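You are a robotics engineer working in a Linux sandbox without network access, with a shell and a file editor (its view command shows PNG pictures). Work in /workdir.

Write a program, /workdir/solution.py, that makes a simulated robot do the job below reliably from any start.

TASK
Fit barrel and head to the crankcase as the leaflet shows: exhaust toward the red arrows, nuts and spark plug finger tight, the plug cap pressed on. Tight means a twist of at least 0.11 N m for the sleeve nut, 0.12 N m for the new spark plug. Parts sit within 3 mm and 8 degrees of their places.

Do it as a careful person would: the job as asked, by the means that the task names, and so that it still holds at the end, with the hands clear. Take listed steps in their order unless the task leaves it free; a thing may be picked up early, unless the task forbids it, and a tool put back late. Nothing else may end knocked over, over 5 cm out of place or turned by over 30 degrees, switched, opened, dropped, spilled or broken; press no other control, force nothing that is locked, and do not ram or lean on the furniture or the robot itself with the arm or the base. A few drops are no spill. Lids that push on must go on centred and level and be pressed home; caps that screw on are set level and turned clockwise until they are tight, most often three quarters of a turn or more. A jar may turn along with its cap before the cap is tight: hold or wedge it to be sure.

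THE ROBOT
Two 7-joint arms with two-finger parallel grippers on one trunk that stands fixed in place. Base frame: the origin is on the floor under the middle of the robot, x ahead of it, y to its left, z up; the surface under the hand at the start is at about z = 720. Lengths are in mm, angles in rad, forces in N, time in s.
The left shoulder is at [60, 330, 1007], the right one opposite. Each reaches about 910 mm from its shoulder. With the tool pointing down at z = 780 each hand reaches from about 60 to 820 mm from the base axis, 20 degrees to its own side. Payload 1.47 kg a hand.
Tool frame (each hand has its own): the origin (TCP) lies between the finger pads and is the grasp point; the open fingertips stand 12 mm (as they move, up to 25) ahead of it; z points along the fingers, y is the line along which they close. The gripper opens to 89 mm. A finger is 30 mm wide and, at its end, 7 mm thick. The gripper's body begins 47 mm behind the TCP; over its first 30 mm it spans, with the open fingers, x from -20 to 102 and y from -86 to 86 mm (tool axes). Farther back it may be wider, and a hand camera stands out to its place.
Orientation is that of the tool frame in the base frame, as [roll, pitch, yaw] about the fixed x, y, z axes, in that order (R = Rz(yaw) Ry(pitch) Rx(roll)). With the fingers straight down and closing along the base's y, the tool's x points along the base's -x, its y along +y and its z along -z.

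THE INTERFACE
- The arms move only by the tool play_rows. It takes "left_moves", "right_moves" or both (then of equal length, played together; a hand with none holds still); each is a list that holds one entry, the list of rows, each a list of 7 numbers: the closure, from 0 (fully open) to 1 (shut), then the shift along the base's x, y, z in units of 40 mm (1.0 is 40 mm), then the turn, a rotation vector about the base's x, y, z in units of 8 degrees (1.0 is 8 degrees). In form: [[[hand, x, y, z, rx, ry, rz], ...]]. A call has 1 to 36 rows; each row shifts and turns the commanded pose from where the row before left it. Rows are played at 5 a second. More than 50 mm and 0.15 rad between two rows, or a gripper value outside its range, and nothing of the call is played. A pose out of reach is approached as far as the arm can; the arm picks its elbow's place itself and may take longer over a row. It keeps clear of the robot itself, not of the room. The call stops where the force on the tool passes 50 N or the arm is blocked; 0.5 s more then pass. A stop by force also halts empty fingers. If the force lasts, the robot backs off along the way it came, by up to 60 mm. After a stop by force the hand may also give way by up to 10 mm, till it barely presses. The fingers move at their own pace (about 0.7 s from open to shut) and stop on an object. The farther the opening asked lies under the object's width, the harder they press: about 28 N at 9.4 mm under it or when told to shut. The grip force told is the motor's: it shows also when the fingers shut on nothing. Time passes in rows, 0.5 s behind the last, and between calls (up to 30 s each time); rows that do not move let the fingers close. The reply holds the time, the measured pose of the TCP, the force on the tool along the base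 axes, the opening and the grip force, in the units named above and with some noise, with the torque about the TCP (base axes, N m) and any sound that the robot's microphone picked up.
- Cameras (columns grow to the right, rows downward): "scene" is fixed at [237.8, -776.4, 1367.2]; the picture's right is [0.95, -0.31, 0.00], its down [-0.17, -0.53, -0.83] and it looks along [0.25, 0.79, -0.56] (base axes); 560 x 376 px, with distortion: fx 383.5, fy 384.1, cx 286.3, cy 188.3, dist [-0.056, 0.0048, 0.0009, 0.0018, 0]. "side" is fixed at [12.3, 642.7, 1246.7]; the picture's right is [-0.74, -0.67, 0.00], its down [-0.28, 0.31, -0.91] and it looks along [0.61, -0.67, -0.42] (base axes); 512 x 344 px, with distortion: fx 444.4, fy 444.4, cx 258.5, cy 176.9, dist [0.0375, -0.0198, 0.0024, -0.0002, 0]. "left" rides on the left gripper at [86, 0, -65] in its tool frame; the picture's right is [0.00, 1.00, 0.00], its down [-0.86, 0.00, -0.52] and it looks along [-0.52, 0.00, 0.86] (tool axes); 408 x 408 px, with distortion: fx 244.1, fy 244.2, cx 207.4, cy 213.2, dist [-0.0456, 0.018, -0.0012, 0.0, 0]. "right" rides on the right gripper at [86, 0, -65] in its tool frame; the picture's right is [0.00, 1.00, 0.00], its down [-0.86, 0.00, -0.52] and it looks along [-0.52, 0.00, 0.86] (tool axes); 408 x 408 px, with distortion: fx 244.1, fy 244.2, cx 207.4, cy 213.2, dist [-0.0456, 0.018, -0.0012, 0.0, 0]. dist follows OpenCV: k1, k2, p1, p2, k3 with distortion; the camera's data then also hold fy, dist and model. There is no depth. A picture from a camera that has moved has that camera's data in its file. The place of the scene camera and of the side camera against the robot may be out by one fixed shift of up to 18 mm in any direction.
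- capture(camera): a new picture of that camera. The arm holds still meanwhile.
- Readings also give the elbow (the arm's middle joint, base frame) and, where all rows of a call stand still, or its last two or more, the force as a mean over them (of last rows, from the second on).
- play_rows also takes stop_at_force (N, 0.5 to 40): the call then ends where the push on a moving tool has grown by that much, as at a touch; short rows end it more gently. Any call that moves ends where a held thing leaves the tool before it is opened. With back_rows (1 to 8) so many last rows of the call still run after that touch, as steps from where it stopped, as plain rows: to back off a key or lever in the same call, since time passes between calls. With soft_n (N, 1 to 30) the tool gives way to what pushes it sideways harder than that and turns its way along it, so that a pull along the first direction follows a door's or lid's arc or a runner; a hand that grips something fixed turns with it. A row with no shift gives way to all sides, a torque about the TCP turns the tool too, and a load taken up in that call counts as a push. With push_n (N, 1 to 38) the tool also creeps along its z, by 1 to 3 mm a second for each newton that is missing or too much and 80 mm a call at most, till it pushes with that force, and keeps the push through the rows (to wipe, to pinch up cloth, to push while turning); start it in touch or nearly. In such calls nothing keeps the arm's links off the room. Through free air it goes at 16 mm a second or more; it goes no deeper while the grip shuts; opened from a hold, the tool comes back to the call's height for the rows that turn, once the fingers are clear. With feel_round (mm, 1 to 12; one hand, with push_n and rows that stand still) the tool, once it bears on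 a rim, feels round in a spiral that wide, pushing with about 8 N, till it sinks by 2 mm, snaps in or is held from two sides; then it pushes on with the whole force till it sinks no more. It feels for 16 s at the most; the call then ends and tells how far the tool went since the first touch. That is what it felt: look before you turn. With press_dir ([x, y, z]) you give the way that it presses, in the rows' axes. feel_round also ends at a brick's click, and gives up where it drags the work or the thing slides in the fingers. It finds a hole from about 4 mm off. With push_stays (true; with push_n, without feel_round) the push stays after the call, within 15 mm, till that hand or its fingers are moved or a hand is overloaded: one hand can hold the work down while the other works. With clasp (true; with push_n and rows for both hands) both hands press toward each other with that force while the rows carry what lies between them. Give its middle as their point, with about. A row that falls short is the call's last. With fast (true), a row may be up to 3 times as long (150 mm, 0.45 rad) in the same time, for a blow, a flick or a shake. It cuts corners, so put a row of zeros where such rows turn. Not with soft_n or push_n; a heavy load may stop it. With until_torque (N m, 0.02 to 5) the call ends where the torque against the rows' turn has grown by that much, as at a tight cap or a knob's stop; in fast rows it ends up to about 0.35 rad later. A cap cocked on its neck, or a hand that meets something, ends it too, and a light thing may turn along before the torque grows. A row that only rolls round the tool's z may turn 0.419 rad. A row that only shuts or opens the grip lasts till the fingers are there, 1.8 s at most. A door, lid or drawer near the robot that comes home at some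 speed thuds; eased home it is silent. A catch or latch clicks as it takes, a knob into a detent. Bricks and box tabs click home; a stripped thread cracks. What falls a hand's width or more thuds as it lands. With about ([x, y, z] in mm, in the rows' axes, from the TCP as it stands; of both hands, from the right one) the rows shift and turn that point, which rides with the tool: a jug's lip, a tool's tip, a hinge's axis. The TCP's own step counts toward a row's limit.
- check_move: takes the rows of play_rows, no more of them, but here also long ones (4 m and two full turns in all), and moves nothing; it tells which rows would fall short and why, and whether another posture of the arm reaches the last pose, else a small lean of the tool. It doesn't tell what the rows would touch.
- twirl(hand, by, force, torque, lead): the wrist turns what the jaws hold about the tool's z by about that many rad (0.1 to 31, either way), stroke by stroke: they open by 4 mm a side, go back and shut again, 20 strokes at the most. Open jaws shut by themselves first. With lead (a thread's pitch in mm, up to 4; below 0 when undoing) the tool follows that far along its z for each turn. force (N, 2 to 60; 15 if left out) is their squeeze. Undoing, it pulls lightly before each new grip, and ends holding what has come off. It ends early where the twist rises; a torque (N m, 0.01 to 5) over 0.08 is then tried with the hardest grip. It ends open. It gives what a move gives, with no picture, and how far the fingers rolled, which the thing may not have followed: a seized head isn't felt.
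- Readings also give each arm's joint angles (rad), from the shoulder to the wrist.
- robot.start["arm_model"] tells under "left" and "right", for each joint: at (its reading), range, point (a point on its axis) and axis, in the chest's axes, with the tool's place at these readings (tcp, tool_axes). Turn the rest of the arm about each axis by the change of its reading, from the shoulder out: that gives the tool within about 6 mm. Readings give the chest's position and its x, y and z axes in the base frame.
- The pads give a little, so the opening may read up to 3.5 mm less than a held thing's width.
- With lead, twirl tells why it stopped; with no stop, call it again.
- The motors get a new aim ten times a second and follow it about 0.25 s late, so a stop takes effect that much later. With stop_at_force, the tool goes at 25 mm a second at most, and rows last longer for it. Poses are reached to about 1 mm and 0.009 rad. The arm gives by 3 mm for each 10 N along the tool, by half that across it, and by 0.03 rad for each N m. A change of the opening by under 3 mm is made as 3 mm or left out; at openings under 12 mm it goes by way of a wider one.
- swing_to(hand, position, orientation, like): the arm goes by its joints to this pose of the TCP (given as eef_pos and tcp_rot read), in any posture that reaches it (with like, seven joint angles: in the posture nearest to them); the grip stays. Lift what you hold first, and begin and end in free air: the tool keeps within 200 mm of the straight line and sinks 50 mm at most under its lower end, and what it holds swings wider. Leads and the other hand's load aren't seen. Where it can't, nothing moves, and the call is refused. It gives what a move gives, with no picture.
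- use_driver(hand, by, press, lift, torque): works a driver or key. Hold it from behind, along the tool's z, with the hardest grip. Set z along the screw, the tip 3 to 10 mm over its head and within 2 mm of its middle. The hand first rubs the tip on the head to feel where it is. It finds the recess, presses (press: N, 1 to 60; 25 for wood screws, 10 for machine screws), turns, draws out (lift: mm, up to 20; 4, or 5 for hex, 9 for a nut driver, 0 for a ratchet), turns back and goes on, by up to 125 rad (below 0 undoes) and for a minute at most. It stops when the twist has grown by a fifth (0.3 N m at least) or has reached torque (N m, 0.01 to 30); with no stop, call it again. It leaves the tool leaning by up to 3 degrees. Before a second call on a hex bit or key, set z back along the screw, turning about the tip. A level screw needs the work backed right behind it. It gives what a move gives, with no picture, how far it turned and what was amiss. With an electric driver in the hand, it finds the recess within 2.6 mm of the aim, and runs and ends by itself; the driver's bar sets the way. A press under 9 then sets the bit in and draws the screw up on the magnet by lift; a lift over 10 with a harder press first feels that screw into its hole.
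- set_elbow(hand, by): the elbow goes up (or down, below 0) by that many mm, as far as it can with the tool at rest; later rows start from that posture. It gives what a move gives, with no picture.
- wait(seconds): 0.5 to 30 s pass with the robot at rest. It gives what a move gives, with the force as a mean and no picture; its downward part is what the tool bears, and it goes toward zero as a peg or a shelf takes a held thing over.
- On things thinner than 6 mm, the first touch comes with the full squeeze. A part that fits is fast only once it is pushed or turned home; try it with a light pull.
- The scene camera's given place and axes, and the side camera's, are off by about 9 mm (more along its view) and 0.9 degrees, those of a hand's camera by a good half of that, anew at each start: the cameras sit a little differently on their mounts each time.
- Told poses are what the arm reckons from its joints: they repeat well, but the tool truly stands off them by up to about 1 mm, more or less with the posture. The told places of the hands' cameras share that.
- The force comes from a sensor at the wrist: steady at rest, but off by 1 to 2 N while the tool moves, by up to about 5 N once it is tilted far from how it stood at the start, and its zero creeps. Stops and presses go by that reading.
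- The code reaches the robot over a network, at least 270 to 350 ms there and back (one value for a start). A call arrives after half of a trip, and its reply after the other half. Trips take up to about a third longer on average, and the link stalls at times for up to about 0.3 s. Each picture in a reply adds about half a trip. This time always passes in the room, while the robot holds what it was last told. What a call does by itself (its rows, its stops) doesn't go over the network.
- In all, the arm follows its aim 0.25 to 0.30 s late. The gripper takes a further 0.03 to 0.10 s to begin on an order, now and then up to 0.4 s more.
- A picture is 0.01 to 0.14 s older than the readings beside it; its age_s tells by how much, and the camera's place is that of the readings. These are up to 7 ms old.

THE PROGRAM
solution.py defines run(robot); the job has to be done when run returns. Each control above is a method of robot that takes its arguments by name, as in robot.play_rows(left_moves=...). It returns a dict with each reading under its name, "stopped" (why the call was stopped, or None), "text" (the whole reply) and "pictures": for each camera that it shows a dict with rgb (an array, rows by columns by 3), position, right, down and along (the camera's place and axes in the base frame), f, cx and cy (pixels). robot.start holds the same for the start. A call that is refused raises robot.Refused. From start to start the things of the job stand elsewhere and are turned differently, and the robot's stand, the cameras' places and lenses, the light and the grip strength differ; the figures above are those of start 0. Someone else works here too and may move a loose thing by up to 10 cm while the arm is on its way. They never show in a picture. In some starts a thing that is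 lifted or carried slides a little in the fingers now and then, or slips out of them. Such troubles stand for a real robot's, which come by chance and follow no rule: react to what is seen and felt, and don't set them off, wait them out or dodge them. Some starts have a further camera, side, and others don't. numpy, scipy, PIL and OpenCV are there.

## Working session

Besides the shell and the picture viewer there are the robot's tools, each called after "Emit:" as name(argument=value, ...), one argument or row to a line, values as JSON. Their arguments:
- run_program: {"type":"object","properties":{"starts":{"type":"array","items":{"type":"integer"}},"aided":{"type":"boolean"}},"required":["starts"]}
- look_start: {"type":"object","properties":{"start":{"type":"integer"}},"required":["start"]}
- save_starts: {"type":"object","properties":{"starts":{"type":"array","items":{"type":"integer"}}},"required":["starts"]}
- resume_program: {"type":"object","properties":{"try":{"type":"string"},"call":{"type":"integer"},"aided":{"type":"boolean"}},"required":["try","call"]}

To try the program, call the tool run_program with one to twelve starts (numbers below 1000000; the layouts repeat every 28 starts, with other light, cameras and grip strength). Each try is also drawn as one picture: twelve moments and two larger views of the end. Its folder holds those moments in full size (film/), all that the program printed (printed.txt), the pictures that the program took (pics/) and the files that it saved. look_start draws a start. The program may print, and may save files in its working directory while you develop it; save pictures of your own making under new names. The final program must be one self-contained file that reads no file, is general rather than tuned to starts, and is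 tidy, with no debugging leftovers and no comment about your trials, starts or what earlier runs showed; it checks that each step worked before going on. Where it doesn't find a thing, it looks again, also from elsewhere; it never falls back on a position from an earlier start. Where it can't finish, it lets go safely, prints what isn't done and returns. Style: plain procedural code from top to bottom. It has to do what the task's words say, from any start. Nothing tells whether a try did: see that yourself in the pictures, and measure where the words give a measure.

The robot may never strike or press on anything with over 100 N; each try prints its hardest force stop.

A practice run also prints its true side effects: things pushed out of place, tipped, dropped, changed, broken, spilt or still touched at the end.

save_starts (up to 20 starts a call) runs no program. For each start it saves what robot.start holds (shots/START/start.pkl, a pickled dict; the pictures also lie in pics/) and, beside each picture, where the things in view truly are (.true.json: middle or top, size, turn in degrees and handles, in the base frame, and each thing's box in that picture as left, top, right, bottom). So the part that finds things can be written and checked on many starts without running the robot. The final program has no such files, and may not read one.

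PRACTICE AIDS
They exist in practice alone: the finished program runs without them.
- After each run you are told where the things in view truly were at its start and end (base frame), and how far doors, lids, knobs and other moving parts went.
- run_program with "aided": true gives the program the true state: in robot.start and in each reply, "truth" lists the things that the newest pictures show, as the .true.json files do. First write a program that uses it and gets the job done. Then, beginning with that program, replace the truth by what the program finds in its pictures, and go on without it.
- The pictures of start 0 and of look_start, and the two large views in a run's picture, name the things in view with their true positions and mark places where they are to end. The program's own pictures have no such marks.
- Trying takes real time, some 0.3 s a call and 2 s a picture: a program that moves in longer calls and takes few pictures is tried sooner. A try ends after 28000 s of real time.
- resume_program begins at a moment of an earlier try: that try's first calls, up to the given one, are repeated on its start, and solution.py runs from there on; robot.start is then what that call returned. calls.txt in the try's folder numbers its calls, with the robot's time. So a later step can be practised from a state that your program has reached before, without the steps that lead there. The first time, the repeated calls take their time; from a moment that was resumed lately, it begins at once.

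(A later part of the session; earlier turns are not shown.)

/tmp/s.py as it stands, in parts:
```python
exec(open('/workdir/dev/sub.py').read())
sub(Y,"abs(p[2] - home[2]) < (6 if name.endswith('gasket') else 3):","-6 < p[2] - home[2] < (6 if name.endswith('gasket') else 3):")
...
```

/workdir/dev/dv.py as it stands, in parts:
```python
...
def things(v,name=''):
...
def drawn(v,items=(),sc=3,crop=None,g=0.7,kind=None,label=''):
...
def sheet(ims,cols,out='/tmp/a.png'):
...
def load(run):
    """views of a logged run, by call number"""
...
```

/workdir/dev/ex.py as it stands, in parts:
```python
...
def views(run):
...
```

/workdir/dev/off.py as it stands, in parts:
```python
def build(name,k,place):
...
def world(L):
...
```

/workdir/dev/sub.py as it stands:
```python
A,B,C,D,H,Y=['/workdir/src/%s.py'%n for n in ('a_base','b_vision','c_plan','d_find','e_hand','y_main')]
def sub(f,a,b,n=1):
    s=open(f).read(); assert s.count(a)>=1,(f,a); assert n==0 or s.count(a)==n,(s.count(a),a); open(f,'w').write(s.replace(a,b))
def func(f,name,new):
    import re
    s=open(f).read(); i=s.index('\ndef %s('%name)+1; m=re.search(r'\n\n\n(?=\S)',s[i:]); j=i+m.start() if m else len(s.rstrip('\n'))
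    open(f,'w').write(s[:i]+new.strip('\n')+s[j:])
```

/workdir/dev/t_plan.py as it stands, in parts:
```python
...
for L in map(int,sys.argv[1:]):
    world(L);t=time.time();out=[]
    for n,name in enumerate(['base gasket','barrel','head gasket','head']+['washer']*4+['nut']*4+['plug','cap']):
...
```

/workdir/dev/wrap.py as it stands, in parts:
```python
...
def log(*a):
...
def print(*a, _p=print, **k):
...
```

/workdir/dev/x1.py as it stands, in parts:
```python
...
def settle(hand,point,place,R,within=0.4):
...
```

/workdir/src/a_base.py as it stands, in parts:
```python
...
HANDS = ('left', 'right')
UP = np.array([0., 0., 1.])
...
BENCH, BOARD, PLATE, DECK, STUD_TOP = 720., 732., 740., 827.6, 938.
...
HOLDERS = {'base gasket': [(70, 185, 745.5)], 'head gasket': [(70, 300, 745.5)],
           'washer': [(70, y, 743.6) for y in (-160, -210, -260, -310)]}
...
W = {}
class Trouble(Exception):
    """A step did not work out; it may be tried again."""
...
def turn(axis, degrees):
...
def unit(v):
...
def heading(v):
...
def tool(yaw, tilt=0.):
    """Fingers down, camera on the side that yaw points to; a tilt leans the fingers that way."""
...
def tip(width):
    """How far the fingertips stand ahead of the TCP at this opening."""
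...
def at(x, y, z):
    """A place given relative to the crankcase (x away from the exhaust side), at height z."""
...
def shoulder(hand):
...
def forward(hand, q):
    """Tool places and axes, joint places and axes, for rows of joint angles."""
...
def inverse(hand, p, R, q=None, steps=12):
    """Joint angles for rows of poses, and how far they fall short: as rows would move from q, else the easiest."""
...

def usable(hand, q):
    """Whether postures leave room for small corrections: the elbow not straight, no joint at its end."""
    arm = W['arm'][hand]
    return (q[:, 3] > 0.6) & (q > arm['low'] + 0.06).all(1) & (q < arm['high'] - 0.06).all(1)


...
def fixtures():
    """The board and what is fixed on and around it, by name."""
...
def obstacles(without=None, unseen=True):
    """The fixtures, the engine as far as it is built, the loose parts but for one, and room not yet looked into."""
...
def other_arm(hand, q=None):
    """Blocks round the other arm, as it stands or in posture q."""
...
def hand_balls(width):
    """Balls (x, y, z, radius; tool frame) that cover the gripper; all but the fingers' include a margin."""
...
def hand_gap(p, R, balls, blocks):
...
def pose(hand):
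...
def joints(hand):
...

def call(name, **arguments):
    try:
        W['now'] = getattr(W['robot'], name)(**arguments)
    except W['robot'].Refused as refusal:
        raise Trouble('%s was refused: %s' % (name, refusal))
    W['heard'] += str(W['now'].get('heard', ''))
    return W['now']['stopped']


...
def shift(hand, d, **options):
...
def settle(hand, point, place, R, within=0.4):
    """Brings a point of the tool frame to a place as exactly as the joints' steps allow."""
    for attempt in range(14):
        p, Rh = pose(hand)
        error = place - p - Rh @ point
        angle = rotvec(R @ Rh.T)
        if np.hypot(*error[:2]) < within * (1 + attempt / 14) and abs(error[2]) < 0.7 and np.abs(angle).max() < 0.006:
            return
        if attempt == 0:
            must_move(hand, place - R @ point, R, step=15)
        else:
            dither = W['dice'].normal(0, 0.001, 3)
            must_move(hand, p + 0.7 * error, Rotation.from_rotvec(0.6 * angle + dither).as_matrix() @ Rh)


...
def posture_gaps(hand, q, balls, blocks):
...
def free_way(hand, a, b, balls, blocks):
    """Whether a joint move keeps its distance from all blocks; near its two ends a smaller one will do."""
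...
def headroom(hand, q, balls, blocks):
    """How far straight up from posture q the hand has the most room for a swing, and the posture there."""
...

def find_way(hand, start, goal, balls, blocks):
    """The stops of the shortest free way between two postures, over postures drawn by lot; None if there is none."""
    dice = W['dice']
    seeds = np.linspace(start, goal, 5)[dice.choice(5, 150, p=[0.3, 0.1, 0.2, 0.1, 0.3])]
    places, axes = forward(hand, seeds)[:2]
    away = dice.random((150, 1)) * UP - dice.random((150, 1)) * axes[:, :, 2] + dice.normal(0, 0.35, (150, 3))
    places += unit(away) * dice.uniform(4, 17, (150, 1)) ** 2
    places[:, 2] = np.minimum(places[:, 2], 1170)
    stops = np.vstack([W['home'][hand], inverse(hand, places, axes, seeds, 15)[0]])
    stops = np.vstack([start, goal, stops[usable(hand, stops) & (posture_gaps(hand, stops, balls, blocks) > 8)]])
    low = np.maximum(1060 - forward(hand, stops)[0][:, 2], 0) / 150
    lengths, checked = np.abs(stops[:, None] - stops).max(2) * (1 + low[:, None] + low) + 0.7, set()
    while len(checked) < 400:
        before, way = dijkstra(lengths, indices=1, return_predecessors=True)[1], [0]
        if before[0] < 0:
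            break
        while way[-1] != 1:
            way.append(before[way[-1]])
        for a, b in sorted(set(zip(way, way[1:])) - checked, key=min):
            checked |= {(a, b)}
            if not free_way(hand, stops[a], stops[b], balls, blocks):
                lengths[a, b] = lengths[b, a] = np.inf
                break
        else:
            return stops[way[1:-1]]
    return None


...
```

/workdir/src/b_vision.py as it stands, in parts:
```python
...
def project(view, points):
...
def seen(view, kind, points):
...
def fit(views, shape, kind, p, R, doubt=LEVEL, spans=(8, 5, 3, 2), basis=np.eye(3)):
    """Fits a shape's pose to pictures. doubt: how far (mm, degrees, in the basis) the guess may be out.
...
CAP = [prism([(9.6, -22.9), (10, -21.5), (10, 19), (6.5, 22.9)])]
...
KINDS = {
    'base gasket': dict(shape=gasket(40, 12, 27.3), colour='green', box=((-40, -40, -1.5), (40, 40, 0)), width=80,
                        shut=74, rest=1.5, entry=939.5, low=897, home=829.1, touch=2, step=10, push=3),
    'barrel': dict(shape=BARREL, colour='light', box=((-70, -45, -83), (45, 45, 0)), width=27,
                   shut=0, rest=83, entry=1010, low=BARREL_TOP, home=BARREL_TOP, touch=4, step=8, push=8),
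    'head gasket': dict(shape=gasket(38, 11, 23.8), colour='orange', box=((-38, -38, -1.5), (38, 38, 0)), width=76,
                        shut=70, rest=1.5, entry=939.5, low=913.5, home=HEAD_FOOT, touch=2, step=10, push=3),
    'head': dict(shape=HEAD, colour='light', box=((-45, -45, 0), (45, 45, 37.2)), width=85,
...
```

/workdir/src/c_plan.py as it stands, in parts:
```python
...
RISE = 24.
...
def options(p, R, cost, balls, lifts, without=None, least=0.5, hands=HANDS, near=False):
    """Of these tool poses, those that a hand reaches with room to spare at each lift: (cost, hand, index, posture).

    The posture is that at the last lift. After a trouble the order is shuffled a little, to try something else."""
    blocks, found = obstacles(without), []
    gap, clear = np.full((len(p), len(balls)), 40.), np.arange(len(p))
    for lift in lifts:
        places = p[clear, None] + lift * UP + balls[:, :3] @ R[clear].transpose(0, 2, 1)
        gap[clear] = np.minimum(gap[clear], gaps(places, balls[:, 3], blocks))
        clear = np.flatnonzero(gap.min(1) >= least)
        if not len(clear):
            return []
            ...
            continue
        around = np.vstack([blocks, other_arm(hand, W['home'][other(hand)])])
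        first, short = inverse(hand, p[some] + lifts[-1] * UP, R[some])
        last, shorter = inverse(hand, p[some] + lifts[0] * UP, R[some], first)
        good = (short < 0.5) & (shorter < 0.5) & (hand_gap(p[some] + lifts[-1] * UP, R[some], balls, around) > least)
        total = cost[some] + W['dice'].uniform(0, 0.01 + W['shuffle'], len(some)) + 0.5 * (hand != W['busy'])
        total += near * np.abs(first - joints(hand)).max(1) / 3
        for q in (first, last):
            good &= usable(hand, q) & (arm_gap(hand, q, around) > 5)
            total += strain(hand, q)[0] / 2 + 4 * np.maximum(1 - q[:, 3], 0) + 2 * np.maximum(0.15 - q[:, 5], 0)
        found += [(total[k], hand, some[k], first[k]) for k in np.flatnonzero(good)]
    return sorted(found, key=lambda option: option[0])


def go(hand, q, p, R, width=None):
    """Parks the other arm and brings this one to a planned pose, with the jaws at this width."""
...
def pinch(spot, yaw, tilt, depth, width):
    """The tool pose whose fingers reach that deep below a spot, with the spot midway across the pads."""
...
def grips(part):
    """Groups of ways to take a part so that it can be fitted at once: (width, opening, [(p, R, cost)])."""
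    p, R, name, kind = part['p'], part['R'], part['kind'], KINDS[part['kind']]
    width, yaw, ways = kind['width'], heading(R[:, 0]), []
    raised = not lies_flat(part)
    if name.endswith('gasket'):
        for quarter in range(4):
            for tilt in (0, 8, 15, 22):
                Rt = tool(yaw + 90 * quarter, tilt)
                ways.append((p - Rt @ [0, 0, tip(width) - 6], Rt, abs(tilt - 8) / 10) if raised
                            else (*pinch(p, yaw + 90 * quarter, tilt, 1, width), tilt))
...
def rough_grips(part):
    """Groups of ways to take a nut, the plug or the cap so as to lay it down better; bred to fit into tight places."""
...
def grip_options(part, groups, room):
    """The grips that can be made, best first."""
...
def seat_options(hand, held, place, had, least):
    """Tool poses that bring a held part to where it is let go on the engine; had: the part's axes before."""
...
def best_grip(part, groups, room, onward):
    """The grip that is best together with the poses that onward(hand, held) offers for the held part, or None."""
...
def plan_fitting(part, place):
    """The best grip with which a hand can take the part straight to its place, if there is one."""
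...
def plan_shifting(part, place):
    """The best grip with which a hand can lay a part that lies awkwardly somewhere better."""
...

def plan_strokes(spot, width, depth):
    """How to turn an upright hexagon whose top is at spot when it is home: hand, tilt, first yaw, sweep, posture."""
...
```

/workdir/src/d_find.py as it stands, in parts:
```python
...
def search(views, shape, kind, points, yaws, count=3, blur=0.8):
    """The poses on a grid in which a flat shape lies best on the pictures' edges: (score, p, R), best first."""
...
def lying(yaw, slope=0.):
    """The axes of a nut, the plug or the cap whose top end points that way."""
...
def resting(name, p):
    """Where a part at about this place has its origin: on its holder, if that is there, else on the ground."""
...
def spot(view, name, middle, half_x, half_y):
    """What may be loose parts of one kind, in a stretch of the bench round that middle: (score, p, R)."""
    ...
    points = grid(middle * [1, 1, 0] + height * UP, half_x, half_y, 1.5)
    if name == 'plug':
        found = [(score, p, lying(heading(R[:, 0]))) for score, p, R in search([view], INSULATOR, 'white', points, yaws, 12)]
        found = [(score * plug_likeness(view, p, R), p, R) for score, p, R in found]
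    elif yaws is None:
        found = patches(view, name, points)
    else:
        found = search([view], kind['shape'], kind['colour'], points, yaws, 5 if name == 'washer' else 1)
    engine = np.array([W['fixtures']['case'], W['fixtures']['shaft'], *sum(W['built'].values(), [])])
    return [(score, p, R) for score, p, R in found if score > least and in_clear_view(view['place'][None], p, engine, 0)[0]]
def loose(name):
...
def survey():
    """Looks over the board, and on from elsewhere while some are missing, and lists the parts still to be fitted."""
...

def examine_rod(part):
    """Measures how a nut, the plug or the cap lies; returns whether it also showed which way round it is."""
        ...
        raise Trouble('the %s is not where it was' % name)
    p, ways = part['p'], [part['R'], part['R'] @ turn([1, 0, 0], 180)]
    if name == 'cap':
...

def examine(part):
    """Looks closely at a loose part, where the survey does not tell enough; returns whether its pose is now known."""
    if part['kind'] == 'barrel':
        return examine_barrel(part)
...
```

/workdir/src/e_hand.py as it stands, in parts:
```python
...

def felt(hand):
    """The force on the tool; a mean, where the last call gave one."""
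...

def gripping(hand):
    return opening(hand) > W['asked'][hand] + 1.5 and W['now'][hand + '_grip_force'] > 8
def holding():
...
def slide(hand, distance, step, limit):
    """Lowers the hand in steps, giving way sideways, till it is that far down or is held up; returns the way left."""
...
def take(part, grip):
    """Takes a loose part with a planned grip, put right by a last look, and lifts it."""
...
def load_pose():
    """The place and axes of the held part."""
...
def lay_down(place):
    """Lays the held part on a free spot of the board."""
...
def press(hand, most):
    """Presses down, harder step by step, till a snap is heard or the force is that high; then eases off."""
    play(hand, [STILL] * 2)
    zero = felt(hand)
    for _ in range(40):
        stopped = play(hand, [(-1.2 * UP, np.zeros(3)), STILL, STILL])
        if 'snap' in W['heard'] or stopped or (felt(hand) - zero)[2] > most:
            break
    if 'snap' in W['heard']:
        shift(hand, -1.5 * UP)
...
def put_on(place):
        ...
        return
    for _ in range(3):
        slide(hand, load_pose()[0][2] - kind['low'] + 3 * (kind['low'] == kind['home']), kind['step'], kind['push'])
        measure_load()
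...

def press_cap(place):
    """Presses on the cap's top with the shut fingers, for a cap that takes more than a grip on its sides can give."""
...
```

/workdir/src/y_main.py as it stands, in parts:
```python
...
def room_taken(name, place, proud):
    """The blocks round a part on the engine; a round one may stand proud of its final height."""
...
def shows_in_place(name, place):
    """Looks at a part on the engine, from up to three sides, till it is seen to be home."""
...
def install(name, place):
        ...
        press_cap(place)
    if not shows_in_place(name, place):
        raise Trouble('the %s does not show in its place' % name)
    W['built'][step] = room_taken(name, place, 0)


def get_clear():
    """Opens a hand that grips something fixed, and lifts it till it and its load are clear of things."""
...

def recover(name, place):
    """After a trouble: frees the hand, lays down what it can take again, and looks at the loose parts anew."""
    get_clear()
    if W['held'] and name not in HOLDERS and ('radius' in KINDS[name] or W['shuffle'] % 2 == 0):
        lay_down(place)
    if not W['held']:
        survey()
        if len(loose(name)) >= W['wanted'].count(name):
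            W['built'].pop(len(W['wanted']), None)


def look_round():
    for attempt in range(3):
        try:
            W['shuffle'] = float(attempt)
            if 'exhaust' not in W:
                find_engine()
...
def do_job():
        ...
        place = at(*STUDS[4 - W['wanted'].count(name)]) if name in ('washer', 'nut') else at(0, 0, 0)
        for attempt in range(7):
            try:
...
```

```bash
cd /workdir; cat > /tmp/e2.py <<'EOF'
exec(open('/workdir/dev/sub.py').read())
func(A,'find_way','''
def nearby(hand, seeds, away, twist=0.):
    """Postures near these, with the tool shifted by away and turned a little by lot."""
    places, axes = forward(hand, seeds)[:2]
    places += away
    places[:, 2] = np.minimum(places[:, 2], 1170)
    return inverse(hand, places, Rotation.from_rotvec(W['dice'].normal(0, twist, away.shape)).as_matrix() @ axes, seeds, 15)[0]


def way_out(hand, q, balls, blocks):
    """Postures that lead from q in short steps toward more room and height."""
    steps = [q]
    for _ in range(10):
        near = nearby(hand, np.tile(steps[-1], (100, 1)), W['dice'].normal(0, 25, (100, 3)), 0.08)
        worth = np.minimum(posture_gaps(hand, near, balls, blocks), 25) + forward(hand, near)[0][:, 2] / 12
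        best = [k for k in np.argsort(-worth) if usable(hand, near[k:k + 1])][:12]
        steps += [next((near[k] for k in best if free_way(hand, steps[-1], near[k], balls, blocks)), steps[-1])]
    return steps[1:]


def find_way(hand, start, goal, balls, blocks, tight):
    """The stops of the shortest free way between two postures, over postures drawn by lot; None if there is none."""
    dice = W['dice']
    ways_out = [way_out(hand, q, balls, blocks) if tight else [q] for q in (start, goal)]
    seeds = np.linspace(ways_out[0][-1], ways_out[1][-1], 5)[dice.choice(5, 150, p=[0.3, 0.1, 0.2, 0.1, 0.3])]
    away = dice.random((150, 1)) * UP - dice.random((150, 1)) * forward(hand, seeds)[1][:, :, 2]
    away = unit(away + dice.normal(0, 0.35, (150, 3))) * dice.uniform(4, 17, (150, 1)) ** 2
    stops = np.vstack([W['home'][hand], nearby(hand, seeds, away)])
    stops = stops[usable(hand, stops) & (posture_gaps(hand, stops, balls, blocks) > 8)]
    stops = np.vstack([start, goal, stops, *ways_out * tight])
    low = np.maximum(1060 - forward(hand, stops)[0][:, 2], 0) / 150
    lengths, checked = np.abs(stops[:, None] - stops).max(2) * (1 + low[:, None] + low) + 0.7, set()
    while len(checked) < 400 + 800 * tight:
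        before, way = dijkstra(lengths, indices=1, return_predecessors=True)[1], [0]
        if before[0] < 0:
            break
        while way[-1] != 1:
            way.append(before[way[-1]])
        for a, b in sorted(set(zip(way, way[1:])) - checked, key=min):
            checked |= {(a, b)}
            if not free_way(hand, stops[a], stops[b], balls, blocks):
                lengths[a, b] = lengths[b, a] = np.inf
                break
        else:
            return stops[way[1:-1]]
    return None
''')
sub(A,'''    for _ in range(3):
        stops = find_way(hand, joints(hand), above, balls, blocks)''','''    for attempt in range(4):
        stops = find_way(hand, joints(hand), above, balls, blocks, attempt > 0)''')
EOF
python /tmp/e2.py; cat > dev/t_way2.py <<'EOF'
exec(open('/workdir/dev/dv.py').read())
import sys;sys.path.insert(0,'/workdir/dev');import lay
exec(open('/workdir/dev/off.py').read())
def built():
    for n,name in enumerate(['base gasket','barrel','head gasket','head']): build(name,n,at(0,0,0))
    W['loose']=[p for p in W['loose'] if 'radius' in KINDS[p['kind']]]
for L in map(int,sys.argv[1:]):
    world(L);built();W['leaflet']=(at(179,110,0),np.eye(3));W['fixtures']=fixtures()
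    part=[p for p in W['loose'] if p['p'][2]<738 and p['kind']=='nut'][0]
    W['now'].update({h+'_joint angles':W['home'][h] for h in HANDS})
    G=grip_options(part,rough_grips(part),-1);out=[]
    for g in G[::max(len(G)//5,1)][:5]:
        hand=g['hand'];blocks=np.vstack([obstacles(),other_arm(hand)]);balls=hand_balls(g['opening']);q=headroom(hand,g['q'],balls,blocks)[1];s=''
        for tight in (False,True,True):
            t=time.time();w=find_way(hand,q,W['home'][hand],balls,blocks,tight);s+=' %s(%.0fs)'%('X' if w is None else len(w),time.time()-t)
        out.append(s)
    print(L,len(G),' |'.join(out))
EOF
(python dev/t_way2.py 9 10 21 > /tmp/o1 &  python dev/t_way2.py 3 1 14 > /tmp/o2; wait); cat /tmp/o1 /tmp/o2
```

```text
9 0 
10 111  3(1s) 2(2s) 2(1s) | X(1s) 3(1s) 3(1s) | X(1s) 3(2s) 3(2s) | 2(0s) 2(0s) 2(0s) | X(1s) 3(1s) 3(1s)
21 229  2(0s) 1(0s) 1(0s) | 2(0s) 1(0s) 1(0s) | 1(0s) 1(0s) 1(0s) | 1(0s) 1(0s) 1(0s) | 1(0s) 1(0s) 1(0s)
3 9  X(1s) 3(3s) 3(2s) | X(1s) 3(2s) 3(1s) | X(1s) 3(2s) 4(2s) | X(1s) 3(2s) 3(1s) | X(1s) 4(2s) 2(1s)
1 136  3(0s) 2(1s) 2(0s) | 2(0s) 2(1s) 1(1s) | 2(0s) 2(1s) 2(0s) | 1(1s) 1(0s) 3(1s) | 3(1s) 2(1s) 2(1s)
14 125  1(0s) 1(0s) 1(0s) | 2(0s) 1(0s) 2(1s) | 2(0s) 2(1s) 2(0s) | 2(0s) 1(0s) 1(0s) | 1(0s) 2(0s) 2(0s)
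```

```bash
cd /workdir; cat > /tmp/e3.py <<'EOF'
exec(open('/workdir/dev/sub.py').read())
sub(C,'''def plan_strokes(''','''def plan_pushing(part):
    """For a rod that lies against the board's edge behind the engine, how shut fingers can push it out from there."""
    x, y, z = (part['p'] - at(0, 0, 0)) @ W['engine'][1]
    if 'radius' not in KINDS[part['kind']] or z > BOARD or not 135 < x < 156 or abs(y) > 90:
        return None
    way, balls, behind = at(0, -150, 0) - at(0, y, 0), hand_balls(0), y + KINDS[part['kind']]['box'][1][2]
    poses = [(*pinch(at(max(x, 146) + out, behind + back, BENCH + 9), heading(way) + skew, tilt, 4, 0),
              abs((skew + 90) % 180 - 90) / 20 + out / 4 + back / 10 + 3 * (abs(skew) < 90 and 0 < tilt < 45))
             for skew in range(-180, 180, 10) if abs(abs(skew) - 90) > 50
             for tilt in range(0, 61, 6) for out in (0, 3, 6) for back in (13, 23)]
    p, R, cost = map(np.array, zip(*poses))
    gap = np.min([hand_gap(p + share * way, R, balls, obstacles(part)) for share in np.linspace(0, 1, 8)], 0)
    p, R, cost = p[gap > 0], R[gap > 0], cost[gap > 0]
    for _, hand, k, q in options(p, R, cost, balls, [0, 8, RISE], least=0) if len(p) else ():
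        end, short = inverse(hand, p[k:k + 1] + way, R[k:k + 1], q, 30)
        if short[0] < 0.5 and usable(hand, end)[0]:
            return dict(hand=hand, q=q, p=p[k], R=R[k], way=way)
    return None


def plan_strokes(''')
func(H,'fetch','''
def push_aside(part, push):
    """Pushes a loose part along the bench with the shut fingers."""
    hand, start = push['hand'], push['p']
    go(hand, push['q'], start + RISE * UP, push['R'], 0)
    settle(hand, np.zeros(3), start + (RISE - 6) * UP, push['R'], 0.6)
    if slide(hand, pose(hand)[0][2] - start[2], 30, 6) < 2.5:
        shift(hand, push['way'], step=10, stop_at_force=12)
    part['p'] = part['p'] + (pose(hand)[0] - start) * [1, 1, 0]
    W['loose'].sort(key=lambda each: each is not part)
    shift(hand, RISE * UP, step=10)


def fetch(name, place):
    """Takes a part of this kind so that it can be fitted; one that lies awkwardly is first got somewhere better."""
    for shifts in range(5):
        if not loose(name):
            raise Trouble('no %s was found' % name)
        part = loose(name)[W['dice'].integers(len(loose(name))) if W['shuffle'] > 1 and not shifts else 0]
        grip = plan_fitting(part, place) if examine(part) else None
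        if grip:
            return take(part, grip)
        push = plan_pushing(part)
        if push:
            push_aside(part, push)
        else:
            take(part, dict(plan_shifting(part, place), rough=True))
            lay_down(place)
    raise Trouble('the %s could not be laid so as to fit it' % name)
''')
sub(Y,"for attempt in range(7):","for attempt in range(10):")
EOF
python /tmp/e3.py; cat > /tmp/t5.py <<'EOF'
exec(open('/workdir/dev/dv.py').read())
import sys;sys.path.insert(0,'/workdir/dev');import lay
exec(open('/workdir/dev/off.py').read())
def built():
    for n,name in enumerate(['base gasket','barrel','head gasket','head']): build(name,n,at(0,0,0))
    W['loose']=[p for p in W['loose'] if 'radius' in KINDS[p['kind']]]
for L in (9,3,10,21,1):
  for leaf in (None,179):
    world(L);built()
    if leaf: W['leaflet']=(at(179,110,0),np.eye(3));W['fixtures']=fixtures()
    part=[p for p in W['loose'] if p['p'][2]<738 and p['kind']=='nut'][0]
    if L!=9: part.update(p=at(144,(part['p']-at(0,0,0))[1],727),R=lying(90))
    t=time.time();g=plan_pushing(part)
    print(L,leaf,'%.0fs'%(time.time()-t),g and (g['hand'],g['p']-at(0,0,0),g['R'][:,2]))
    if g:
        part.update(p=part['p']+g['way'],R=lying(90));s=plan_shifting(part,at(27,27,0));print('    then',s['hand'],'%.1f'%s['cost'],s['width'],s['R'][:,2])
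EOF
python /tmp/t5.py
```

```text
9 None 1s None
9 179 1s ('right', array([143.7 ,  21.93, 751.49]), array([ 0.28,  0.76, -0.59]))
    then right 6.2 34.0 [ 0.34 -0.   -0.94]
3 None 1s None
3 179 1s None
10 None 1s None
10 179 1s ('left', array([148.7 , 106.07, 751.49]), array([ 0.28, -0.76, -0.59]))
    then right 7.1 34.0 [ 0.61  0.06 -0.79]
21 None 1s ('right', array([142.7 , -47.07, 751.49]), array([ 0.28,  0.76, -0.59]))
    then left 5.6 34.0 [ 0.29  0.05 -0.96]
21 179 0s ('right', array([142.7 , -47.07, 751.49]), array([ 0.28,  0.76, -0.59]))
    then left 6.3 34.0 [ 0.3   0.05 -0.95]
1 None 1s None
1 179 1s ('left', array([142.7 ,  -0.07, 751.49]), array([ 0.28,  0.76, -0.59]))
    then left 6.5 34.0 [ 0.28 -0.02 -0.96]
```

```bash
cd /workdir; cat > /tmp/t6.py <<'EOF'
exec(open('/workdir/dev/dv.py').read())
ims=[]
for s in (95,109,85,96):
    V=load('031_start%d'%s);n=0
    for c,v in V.items():
        if 'examine_rod' in v['where'] and v['wanted'][0]=='cap' and n<2:
            t=things(v,'plug cap')[0];n+=1
            print(s,c,t['centre'],t.get('turn'),t['tilt'],np.round(v['place']-t['centre']))
            ims.append(drawn(v,sc=4,crop=(48,*project(v,np.array(t['centre'],float))),label='%d %d'%(s,c)))
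sheet(ims,4)
EOF
python /tmp/t6.py; grep -E "fit red|load cap|TROUBLE" runs/031_start95/log.txt | tail -24 | cut -c1-140
```

```text
95 871 [612.0, -353.0, 742.0] None 90 [-51. -26. 171.]
95 873 [689.0, -353.0, 742.0] None 90 [-18.  37. 165.]
109 919 [517.0, -169.0, 742.0] None 90 [-56. -19. 161.]
109 924 [517.0, -169.0, 742.0] None 90 [ 62.   9. 173.]
85 917 [299.0, 8.0, 742.0] None 90 [-42. -47. 168.]
85 919 [299.0, 8.0, 742.0] None 90 [ 49.  44. 167.]
96 889 [599.0, 8.0, 742.0] None 90 [-15. -30. 175.]
96 892 [599.0, 8.0, 742.0] None 90 [  1.  10. 178.]
877 1754 fit red 1 [611.8 -347.1 736.8] by [-1.1 0.9 0.8] [8.6 4.5 -4.5] 0.59 fit_rod
877 1754 fit red 1 [596.8 -354.4 757.2] by [-9.8 -2.7 -0.3] [-7.1 8.8 1.6] 0.30 fit_rod
883 1766 fit red 1 [612.1 -349.5 742.9] by [1.5 -0.9 0] [0 0 8.3] 0.10 take
883 1766 TROUBLE the cap is not where it was take
907 1806 fit red 2 [685.8 -351.6 741.6] by [0 0.1 -0.4] [5.2 0.6 0.1] 0.78 fit_rod
907 1806 fit red 2 [685.8 -351.7 741.6] by [-0.3 0.4 5.6] [6.2 -24.2 -1.1] 0.78 fit_rod
907 1806 fit red 2 [685.8 -351.7 741.6] by [-0.3 0.3 5.6] [-4.8 25 -0.8] 0.78 fit_rod
907 1806 fit red 2 [684 -353.8 759.4] by [-1 -2.8 1.9] [5.8 -5.5 -4.4] 0.22 fit_rod
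907 1806 fit red 2 [685.8 -351.6 742] by [0 0 0] [0 0 -0.1] 0.80 fit_rod
913 1818 fit red 1 [684.5 -351.8 742] by [-1.3 -0.2 0] [0 0 -0.4] 0.72 take
922 1831 load cap [685.8 -352.5 765] tilt 90 by [0.5 -0.1 0] [0 0.3 0] 0.53 0.79 TRUE [4.2 -0.5 0] 90
927 1842 load cap [642.7 -26.1 1034.4] tilt 12 by [0.1 -0.7 1.2] [11.2 3 0] 0.46 0.83 TRUE [0.3 0.1 -5.4] 179
933 1849 TROUBLE the right hand did not get where it was sent (None) settle<feel_on<put_on
964 1908 fit red 2 [608.6 -328.7 743] by [-0.3 -0.1 1] [12.2 0.1 -0.2] 0.83 fit_rod
964 1908 fit red 2 [608.7 -328.9 743.3] by [-0.3 -0.6 7.3] [5.3 -24.3 -1.6] 0.81 fit_rod
964 1908 fit red 2 [608.7 -328.9 743.3] by [-0.3 -0.6 7.3] [-10.7 25.2 -2.7] 0.82 fit_rod
964 1908 fit red 2 [609.3 -329.6 759.6] by [0.4 -0.2 2.1] [3.5 2.7 1.4] 0.17 fit_rod
964 1908 fit red 2 [608.6 -329.1 742] by [-0.1 -0.4 0] [0 0 0] 0.49 fit_rod
971 1922 fit red 1 [609.5 -327.9 742] by [1 1.2 0] [0 0 -0.1] 0.89 take
979 1934 load cap [609.8 -327.5 767.4] tilt 90 by [-0.1 -0.1 0] [0 -0.2 0.1] 0.62 0.72 TRUE [2.2 -0.5 -0.4] 90
983 1941 load cap [643.3 -25.9 1031.9] tilt 1 by [0.1 -0.1 0.3] [0.6 0 0] 0.87 0.95 TRUE [0.7 -1.1 2.1] 0
1007 1975 load cap [643.4 -25.8 991.2] tilt 1 by [0 -0.1 0] [0.5 0.1 0] 0.82 0.97 TRUE [0.6 -0.2 1.8] 1
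1036 2020 fit red 1 [643.2 -26.3 988] by [0.2 -0.5 0] [0 0 0] 0.91 shows_in_place
1036 2020 fit red 1 [643.2 -26.3 988] by [0.2 -0.5 -7] [0 0 0] 0.91 shows_in_place
```

View /tmp/a.png

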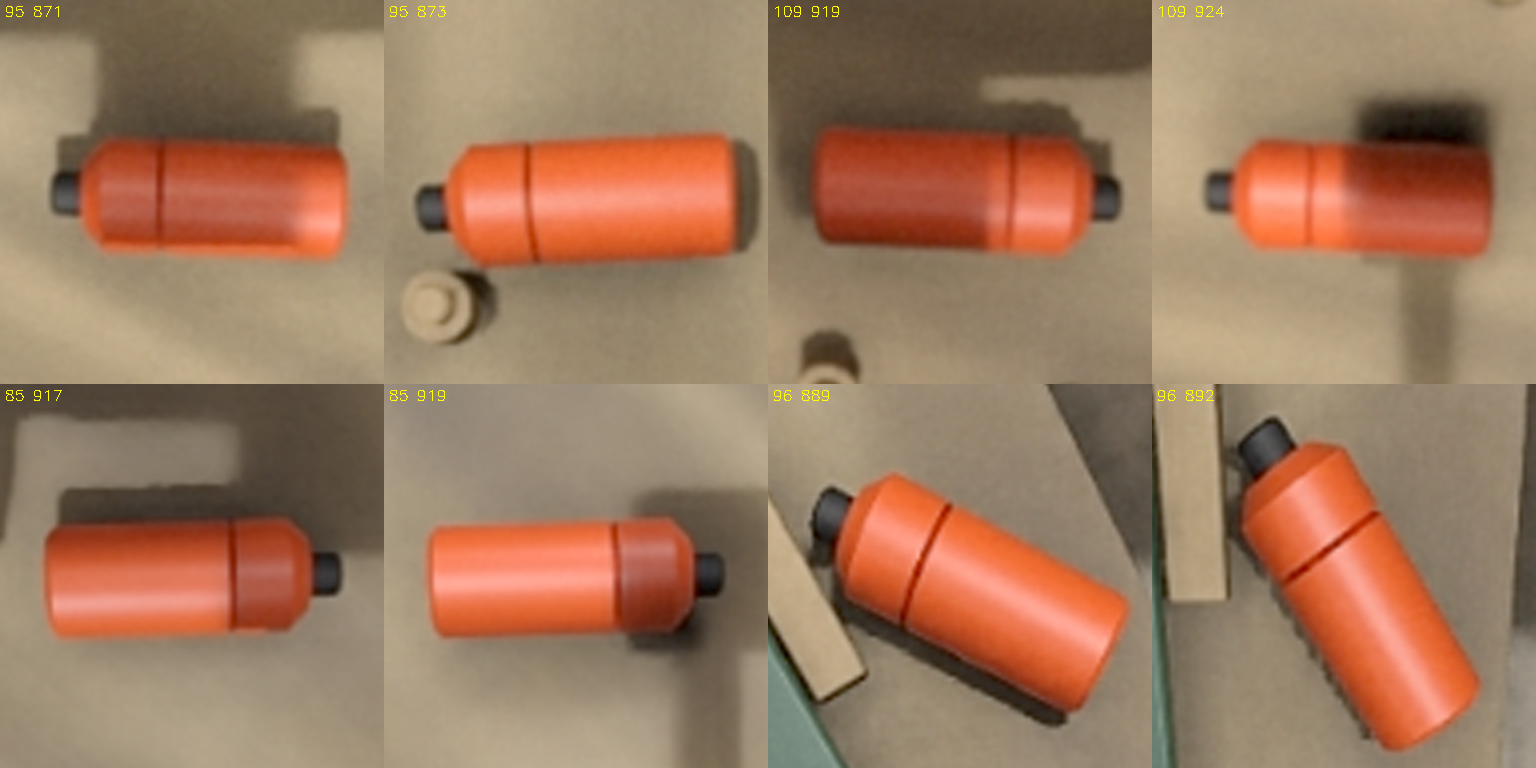

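```bash
cd /workdir; cat > /tmp/t7.py <<'EOF'
exec(open('/workdir/dev/dv.py').read())
rows=[];data=[]
for d in sorted(glob.glob('/workdir/runs/0[23]*_start*')):
    run=os.path.basename(d)
    if int(run[:3])<25 or not os.path.exists(d+'/views.pkl'): continue
    try: V=load(run)
    except Exception as e: continue
    for c,v in V.items():
        if 'examine_rod' in v['where'] and v['wanted'][0]=='cap' and things(v,'plug cap'):
            t=things(v,'plug cap')[0]
            if t['tilt']!=90: continue
            W['engine']=v['engine'];W['fixtures']=fixtures()
            near=[e for e in spot(v,'cap',np.array(t['centre'],float),40,40)]
            if not near: continue
            _,p,R=near[0]
            p,R,s=fit([v],CAP,'red',resting('cap',p),lying(heading(R[:,2])),spans=(8,5,3,2))
            data.append((run,c,{k:v[k] for k in ('rgb','place','axes','K','dist','hand','hidden')},p,R,s,t,W['wood'].get(v['hand'])))
pickle.dump(data,open('/tmp/caps.pkl','wb'));print(len(data),data[0][6])
EOF
python /tmp/t7.py
cat > /tmp/t8.py <<'EOF'
exec(open('/workdir/dev/dv.py').read())
data=pickle.load(open('/tmp/caps.pkl','rb'));out=[]
for run,c,v,p,R,s,t,wood in data:
    W['wood'][v['hand']]=wood;res=[]
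    ways=[R,R@turn([1,0,0],180)]
    for Q in ways:
        a=Q[:,2];e=unit(v['place']-p);e=unit(e-a*(e@a));side=np.cross(a,e)
        z=np.arange(4,17,.25);round_=np.array([10*(np.cos(k)*e+np.sin(k)*side) for k in np.linspace(-.7,.7,7)])
        prof=np.log(seen(v,'grey',p+z[:,None,None]*a+round_).mean(1)+5)
        val=np.minimum(prof[:-12],prof[12:])-prof[6:-6]
        groove=val.max();zg=z[6:-6][val.argmax()]
        sc=fit([v],CAP,'red',p,Q,spans=(3,2))[2]
        nub=seen(v,'grey',p+np.outer([24.5,25.5,26.5],a)).mean()
        res.append((groove,sc,nub,zg))
    res=np.array(res);k=res[:,0].argmax();res=res[[k,1-k]]
    out.append((run,c,*res[:,0],*res[:,1],*res[:,2],res[0,3],s))
A=np.array([o[2:] for o in out]);print(len(A),'groove min/med',A[:,0].min(),np.median(A[:,0]),'other max',A[:,1].max(),'z',np.percentile(A[:,6],[0,50,100]))
print('fit disagrees',(A[:,2]<=A[:,3]).sum(),'nub disagrees',(A[:,4]>=A[:,5]).sum())
for o in out:
    if o[2]-o[3]<0.12 or o[4]<=o[5] or o[6]>=o[7]: print(o[0],o[1],np.array(o[2:]))
EOF
python /tmp/t8.py
```

```text
48 {'name': 'plug cap', 'centre': [336.0, 54.0, 742.0], 'size': [20.0, 20.0, 52.0], 'yaw': 44.0, 'tilt': 90, 'foot_top_z': [730.0, 754.0]}
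48 groove min/med 0.09964179992675781 0.42804455757141113 other max 0.01653146743774414 z [ 9.25  9.5  11.25]
fit disagrees 0 nub disagrees 11
026_start49 1067 [ 0.1   0.01  0.99  0.83 34.71 95.05 10.5   0.83]
026_start49 1071 [ 0.52  0.01  0.96  0.79 66.64 49.53 10.25  0.79]
026_start53 1134 [ 0.36  0.    0.92  0.8  52.61 27.81  9.25  0.92]
031_start107 1074 [ 0.12  0.    0.94  0.78 14.7  99.69 10.5   0.78]
031_start109 919 [ 0.31  0.01  0.86  0.83 44.45 38.59  9.25  0.89]
031_start88 1374 [ 0.51  0.01  0.88  0.76 54.31 49.96  9.25  0.88]
031_start95 873 [ 0.5   0.01  0.94  0.82 74.64 41.98 10.    0.82]
031_start95 875 [  0.56   0.     0.99   0.88 149.81  38.34  11.25   0.88]
031_start95 877 [  0.6    0.     0.97   0.82 103.33  40.26  10.5    0.82]
031_start95 907 [ 0.44  0.01  0.94  0.82 69.76 38.35 10.    0.82]
031_start95 964 [ 0.42  0.    0.94  0.78 63.87 59.89 10.25  0.77]
031_start96 897 [ 0.86  0.    0.97  0.77 98.59 72.43  9.5   0.97]
031_start96 933 [  0.73   0.01   0.96   0.76 100.53  58.27   9.25   0.96]
```

```bash
cd /workdir; grep -E "load barrel|TROUBLE|DONE (base|barrel)" runs/031_start91/log.txt | head -12 | cut -c1-150; ls runs/031_start91/cp | head; cat > /tmp/t9.py <<'EOF'
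exec(open('/workdir/dev/dv.py').read())
for f in sorted(glob.glob('/workdir/runs/031_*/cp/*.pkl')):
    pass
for d in sorted(glob.glob('/workdir/runs/031_*')):
    S=pickle.load(open(sorted(glob.glob(d+'/cp/*.pkl'))[0],'rb'));print(d[-3:],S['leaflet'] and np.round(S['leaflet'][0]-S['engine'][0])[:2],end='; ')
print()
for f in sorted(glob.glob('/workdir/runs/031_start91/cp/*.pkl'))[:6]:
    S=pickle.load(open(f,'rb'))
    if not S['held']: continue
    W.update(S);h=W['held'];hand=h['hand'];W['now']={x+'_joint angles':W['home'][x] for x in HANDS};kind=KINDS['barrel'];place=at(0,0,0)
    R=(W['exhaust']@h['R'].T)[None];p=[place[0],place[1],kind['low']]-R@h['p'];rise=kind['entry']-kind['low']+14
    q,s=inverse(hand,p+rise*UP,R);q2,s2=inverse(hand,p,R,q)
    print(f[-7:],hand,q,s,q2,s2,W['arm'][hand]['low'],W['arm'][hand]['high'],np.linalg.norm(p-270*R[:,:,2]-shoulder(hand)),[hand_gap(p+l*UP,R,hand_balls(35),obstacles()) for l in (0,rise/2,rise)])
EOF
python /tmp/t9.py
```

```text
72 115 DONE base gasket cpu 11
86 136 load barrel [637 204.4 851.6] tilt 0 by [-0.1 -0.4 0.1] [-0.1 -0.3 0.2] 0.84 0.85 TRUE [-12 0.6 -41.6] 0
86 136 TROUBLE the barrel cannot be fitted in this grip put_on
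88 138 load barrel [636.9 204.4 851.4] tilt 0 by [0 -0.1 -0.1] [-0.1 -0.1 0.1] 0.85 0.86 TRUE [-11.9 0.6 -41.4] 0
88 138 TROUBLE the barrel cannot be fitted in this grip put_on
124 200 load barrel [543.6 231.2 850.2] tilt 0 by [0.5 -0.2 0.4] [0.1 -0.5 0] 0.89 0.91 TRUE [-0.6 -11.2 -41.2] 0
124 200 TROUBLE the barrel cannot be fitted in this grip put_on
126 202 load barrel [543.3 231.3 850.2] tilt 0 by [0 0 0] [0 -0.1 0.1] 0.89 0.89 TRUE [-0.3 -11.3 -41.2] 0
126 202 TROUBLE the barrel cannot be fitted in this grip put_on
165 275 load barrel [542.8 232.4 852.2] tilt 1 by [0 -0.5 0.3] [0.1 -0.2 0.2] 0.84 0.86 TRUE [-10.8 -5.4 -42.2] 0
168 280 load barrel [693.1 24.3 1023] tilt 0 by [-0.1 0 -0.1] [0 -0.1 0.1] 0.86 0.88 TRUE [-12.1 0.7 -40] 0
199 331 load barrel [693.1 24.7 901.3] tilt 0 by [0 0.1 -0.2] [0 -0.1 -0.1] 0.53 0.57 TRUE [-12.1 0.3 -41.3] 0
034.pkl
072.pkl
086.pkl
088.pkl
1011.pkl
1192.pkl
124.pkl
126.pkl
1312.pkl
1398.pkl
107 [163. 112.]; 109 [181. 108.]; t85 [179. 108.]; t87 [176. 108.]; t88 [173. 110.]; t91 [170. 108.]; t93 [180. 109.]; t94 [181. 108.]; t95 [181. 109.]; t96 [166. 108.]; t98 [182. 108.]; t99 [182. 108.]; 
086.pkl left [[ 0.51  0.88 -0.24  0.6   0.15  1.58  0.36]] [0.] [[ 0.57  0.79 -0.25  1.13  0.15  1.16  0.34]] [0.01] [-3.02 -1.99 -3.02 -0.02 -3.02 -1.63 -3.02] [3.02 2.03 3.02 3.13 3.02 3.08 3.02] 685.3658666385649 [array([5.37]), array([13.48]), array([40.])]
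088.pkl left [[ 0.5   0.89 -0.24  0.58  0.15  1.59  0.36]] [0.] [[ 0.57  0.79 -0.25  1.12  0.15  1.16  0.34]] [0.01] [-3.02 -1.99 -3.02 -0.02 -3.02 -1.63 -3.02] [3.02 2.03 3.02 3.13 3.02 3.08 3.02] 685.793603600725 [array([5.48]), array([13.46]), array([40.])]
011.pkl right [[ 1.06  0.38 -0.6   1.75  0.57  0.32  2.72]] [0.] [[ 0.79  0.53 -0.23  1.82  0.86  0.04  2.41]] [0.04] [-3.02 -1.99 -3.02 -0.02 -3.02 -1.63 -3.02] [3.02 2.03 3.02 3.13 3.02 3.08 3.02] 524.2137662480569 [array([-28.65]), array([5.46]), array([40.])]
```

```bash
cd /workdir; cat > /tmp/e4.py <<'EOF'
exec(open('/workdir/dev/sub.py').read())
sub(A,"def usable(hand, q):","def usable(hand, q, bend=0.6):")
sub(A,"(q[:, 3] > 0.6)","(q[:, 3] > bend)")
sub(C,"good &= usable(hand, q) &","good &= usable(hand, q, 0.6 + 0.04 * min(least, 0)) &")
sub(C,'''    The posture is that at the last lift. After a trouble the order is shuffled a little, to try something else."""''',
'''    The posture is that at the last lift. A least gap below nil eats into the margins, also those of reach. After a
    trouble the order is shuffled a little, to try something else."""''')
sub(D,'''def examine_rod(part):''','''def groove_seen(view, p, R):
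    """How dark a thin ring shows round the cap, near its end at +z."""
    front = unit(np.cross(R[:, 2], np.cross(view['place'] - p, R[:, 2])))
    rings = np.arange(4, 17, 0.25)[:, None, None] * R[:, 2] + 10 * turn(R[:, 2], np.arange(-40, 41, 10)) @ front
    shade = np.log(seen(view, 'grey', p + rings).mean(1) + 5)
    return (np.minimum(shade[:-12], shade[12:]) - shade[6:-6]).max()


def examine_rod(part):''')
s=open(D).read();i=s.index("    p, ways = part['p'], [part['R']");j=s.index("\n\ndef examine(part)")
s=s[:i]+'''    if name == 'plug':
        return True
    p, ways = part['p'], [part['R'], part['R'] @ turn([1, 0, 0], 180)]
    signs = [[(bore_seen if name == 'nut' else groove_seen)(view, p, R) for view in views] for R in ways]
    first, second = (max([each for each in end if each is not None], default=0.22) for end in signs)
    part['R'] = ways[int(second > first)]
    return abs(first - second) > (0.09 if name == 'nut' else 0.05)
'''+s[j:];open(D,'w').write(s)
sub(A,'''    for attempt in range(14):
        p, Rh = pose(hand)
''','''    zero = felt(hand)
    for attempt in range(14):
        if np.linalg.norm(felt(hand) - zero) > 12:
            raise Trouble('the %s hand is held up' % hand)
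        p, Rh = pose(hand)
''')
s=open(H).read();i=s.index("def felt(hand)");j=s.index("def gripping(");f=s[i:j];open(H,'w').write(s[:i]+s[j:])
sub(A,"def call(name, **arguments):",f+"def call(name, **arguments):")
sub(C,'''                Rt = tool(yaw + 90 * quarter, tilt)
                ways.append((p - Rt @ [0, 0, tip(width) - 6], Rt, abs(tilt - 8) / 10) if raised''','''                Rt = tool(yaw + 90 * quarter, tilt)
                ways.append((p - Rt @ [0, 0, tip(width) - 10.5 + tilt / 4], Rt, tilt / 10) if raised''')
sub(B,"low=897","low=901");sub(B,"low=913.5","low=914.5")
func(H,'press_cap','''
def reach_over(spot, yaws, width, rise):
    """Brings the fingertips, this far apart, that high over a spot to which they can go down; returns the hand."""
    poses = [(*pinch(spot, yaw, tilt, 0, width), tilt / 8) for yaw in yaws for tilt in (0, 10, 20, 30)]
    p, R, cost = map(np.array, zip(*poses))
    for _, hand, k, q in options(p, R, cost, hand_balls(width), [0, rise, rise + 14], least=0)[:1]:
        go(hand, q, p[k] + (rise + 14) * UP, R[k], width)
        settle(hand, np.zeros(3), p[k] + rise * UP, R[k], 0.6)
        return hand
    raise Trouble('no hand reaches %s' % np.round(spot))


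def push_down(name, place):
    """Strokes down between the studs with half-open fingers, to free a gasket that hangs cocked on them."""
    bottom = KINDS[name]['low'] - 8
    hand = reach_over(place * [1, 1, 0] + bottom * UP, heading(W['exhaust'][:, 0]) + np.arange(0, 360, 90), 58, 60)
    slide(hand, 60, 6, 6)
    shift(hand, 60 * UP, step=10)


def press_cap(place):
    """Presses on the cap's top with the shut fingers, for a cap that takes more than a grip on its sides can give."""
    hand = reach_over(place * [1, 1, 0] + 1026 * UP, range(0, 360, 20), 0, 1)
    slide(hand, 12, 1.5, 2)
    press(hand, 43)
    shift(hand, 25 * UP, step=10)
    if 'snap' not in W['heard']:
        raise Trouble('the cap did not snap on')
''')
sub(Y,'''    if not shows_in_place(name, place):
        raise Trouble('the %s does not show in its place' % name)
''','''    if not shows_in_place(name, place):
        if name.endswith('gasket'):
            push_down(name, place)
        raise Trouble('the %s does not show in its place' % name)
''')
func(Y,'recover','''
def recover(name, place):
    """After a trouble: frees the hand, lays down what it can take again, and looks at the loose parts anew.

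    A part that left the fingers over its place counts as being on there, unless it is found lying about."""
    step = len(W['wanted'])
    if W['held'] and not holding() and np.linalg.norm((load_pose()[0] - place)[:2]) < 10:
        W['built'][step] = room_taken(name, place, 9)
    get_clear()
    if W['held'] and name not in HOLDERS and ('radius' in KINDS[name] or W['shuffle'] % 2 == 0):
        lay_down(place)
    if not W['held']:
        survey()
        if len(loose(name)) >= W['wanted'].count(name):
            W['built'].pop(step, None)
''')
EOF
python /tmp/e4.py; sed -i 's/^    world(L);t=time.time();out=\[\]/    world(L);W["leaflet"]=(at(170,110,0),np.eye(3));W["fixtures"]=fixtures();t=time.time();out=[]/' dev/t_plan.py
cat > /tmp/t10.py <<'EOF'
exec(open('/workdir/dev/dv.py').read())
import sys;sys.path.insert(0,'/workdir/dev');import lay
exec(open('/workdir/dev/off.py').read())
for L in range(28):
    world(L);W["leaflet"]=(at(165,110,0),np.eye(3));W["fixtures"]=fixtures();s=''
    for n,name in enumerate(['base gasket','barrel','head gasket']):
        part=[p for p in W['loose'] if p['kind']==name][0];place=at(0,0,0)
        if 'gasket' in name:
            for least in (0.3,-1,-2.5):
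                g=best_grip(part, grips(part), least, lambda hand, held: seat_options(hand, held, place, part['R'], least))
                if g: break
            s+=' FAIL' if g is None else ' %s%d/%.0f%s'%(g['hand'][0],round(np.degrees(np.arccos(np.clip(-g['R'][2,2],-1,1)))),g['cost'],'' if least>0 else '(%s)'%least)
        W['loose']=[p for p in W['loose'] if p is not part];build(name,n,place)
    print(L,s,end=' | ')
EOF
python /tmp/t10.py; grep -E "load head gasket|TROUBLE" runs/031_start98/log.txt | head -8 | cut -c1-150; ls runs/031_start98/cp
```

```text
0  l0/0 l0/1 | 1  l0/0 l0/0 | 2  l8/2 l0/1 | 3  FAIL l22/2 | 4  l22/2 l22/2 | 5  l0/1 l0/1 | 6  l0/0 l0/1 | 7  FAIL l22/2 | 8  l8/2 l0/1 | 9  l8/1 l0/0 | 10  l8/2 l0/1 | 11  l8/3 l0/1 | 12  l8/1 l0/1 | 13  l8/2 l0/1 | 14  l0/1 l0/1 | 15  l22/2 l22/2 | 16  l8/2 l0/1 | 17  l22/2 l0/1 | 18  l0/2 l0/1 | 19  l8/1 l0/1 | 20  l8/6(-2.5) l22/2 | 21  l8/2 l0/1 | 22  l8/2 l0/1 | 23  l8/1 l0/0 | 24  l0/0 l0/1 | 25  l8/2 l0/1 | 26  l8/2 l0/1 | 27  r0/1 l22/2 | 147 244 load head gasket [613.5 373.6 769.1] tilt 1 by [0 -0.1 0.1] [-0.1 -0.9 0] 0.56 0.59 TRUE [0.5 0.4 -1.1] 0
153 258 load head gasket [543.9 75.2 950] tilt 6 by [-0.3 0 -3.2] [-1 6.3 0.4] 0.38 0.58 TRUE [0.1 -0.2 0] 6
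165 273 TROUBLE the head gasket slipped out of the fingers check_grip<slide<feel_on<put_on
192 331 TROUBLE no head gasket was found run
218 382 TROUBLE no head gasket was found run
245 439 TROUBLE no head gasket was found run
270 492 TROUBLE no head gasket was found run
295 542 TROUBLE no head gasket was found run
037.pkl
081.pkl
134.pkl
165.pkl
192.pkl
218.pkl
245.pkl
270.pkl
295.pkl
```

```bash
cd /workdir; cat > /tmp/t11.py <<'EOF'
import glob,pickle,re,numpy as np,collections
D=collections.defaultdict(list)
for d in sorted(glob.glob('/workdir/runs/0*_start*')):
    f=sorted(glob.glob(d+'/cp/*.pkl'))
    if not f: continue
    S=pickle.load(open(f[-1],'rb'))
    if 'leaflet' in S: D[int(re.search(r'start(\d+)',d)[1])%28].append(S['leaflet'] and int(round((S['leaflet'][0]-S['engine'][0])[0])))
print({k:D[k] for k in sorted(D)})
pickle.dump({k:min([x for x in v if x] or [165]) for k,v in D.items()},open('/workdir/dev/leaf.pkl','wb'))
EOF
python /tmp/t11.py; cat > /tmp/t10.py <<'EOF'
exec(open('/workdir/dev/dv.py').read())
import sys;sys.path.insert(0,'/workdir/dev');import lay
exec(open('/workdir/dev/off.py').read())
LF=pickle.load(open('/workdir/dev/leaf.pkl','rb'))
for L in (3,7,20,4,15):
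  for d in (0,-3):
    world(L);W["leaflet"]=(at(LF.get(L,165)+d,110,0),np.eye(3));W["fixtures"]=fixtures();s=''
    for n,name in enumerate(['base gasket']):
        part=[p for p in W['loose'] if p['kind']==name][0];place=at(0,0,0)
        for least in (0.3,-1,-2.5):
            g=best_grip(part, grips(part), least, lambda hand, held: seat_options(hand, held, place, part['R'], least))
            if g: break
        s+=' FAIL' if g is None else ' %s%d/%.0f%s'%(g['hand'][0],round(np.degrees(np.arccos(np.clip(-g['R'][2,2],-1,1)))),g['cost'],'' if least>0 else '(%s)'%least)
    print(L,LF.get(L,165)+d,s,end=' | ')
EOF
python /tmp/t10.py
```

```text
{0: [172], 1: [179, 179], 2: [179, 181], 3: [175, 175], 4: [175, 173], 7: [169], 9: [179], 10: [180, 181], 11: [182, 182, 182, 181], 12: [165, 166], 14: [180, 180], 15: [183, 182], 21: [170], 23: [163, 164], 25: [180, 181]}
3 175  l15/4 | 3 172  l15/4 | 7 169  l15/4 | 7 166  l15/7(-2.5) | 20 165  l8/6(-2.5) | 20 162  l8/6(-2.5) | 4 173  l22/2 | 4 170  l22/2 | 15 182  l15/2 | 15 179  l15/2 | 
```

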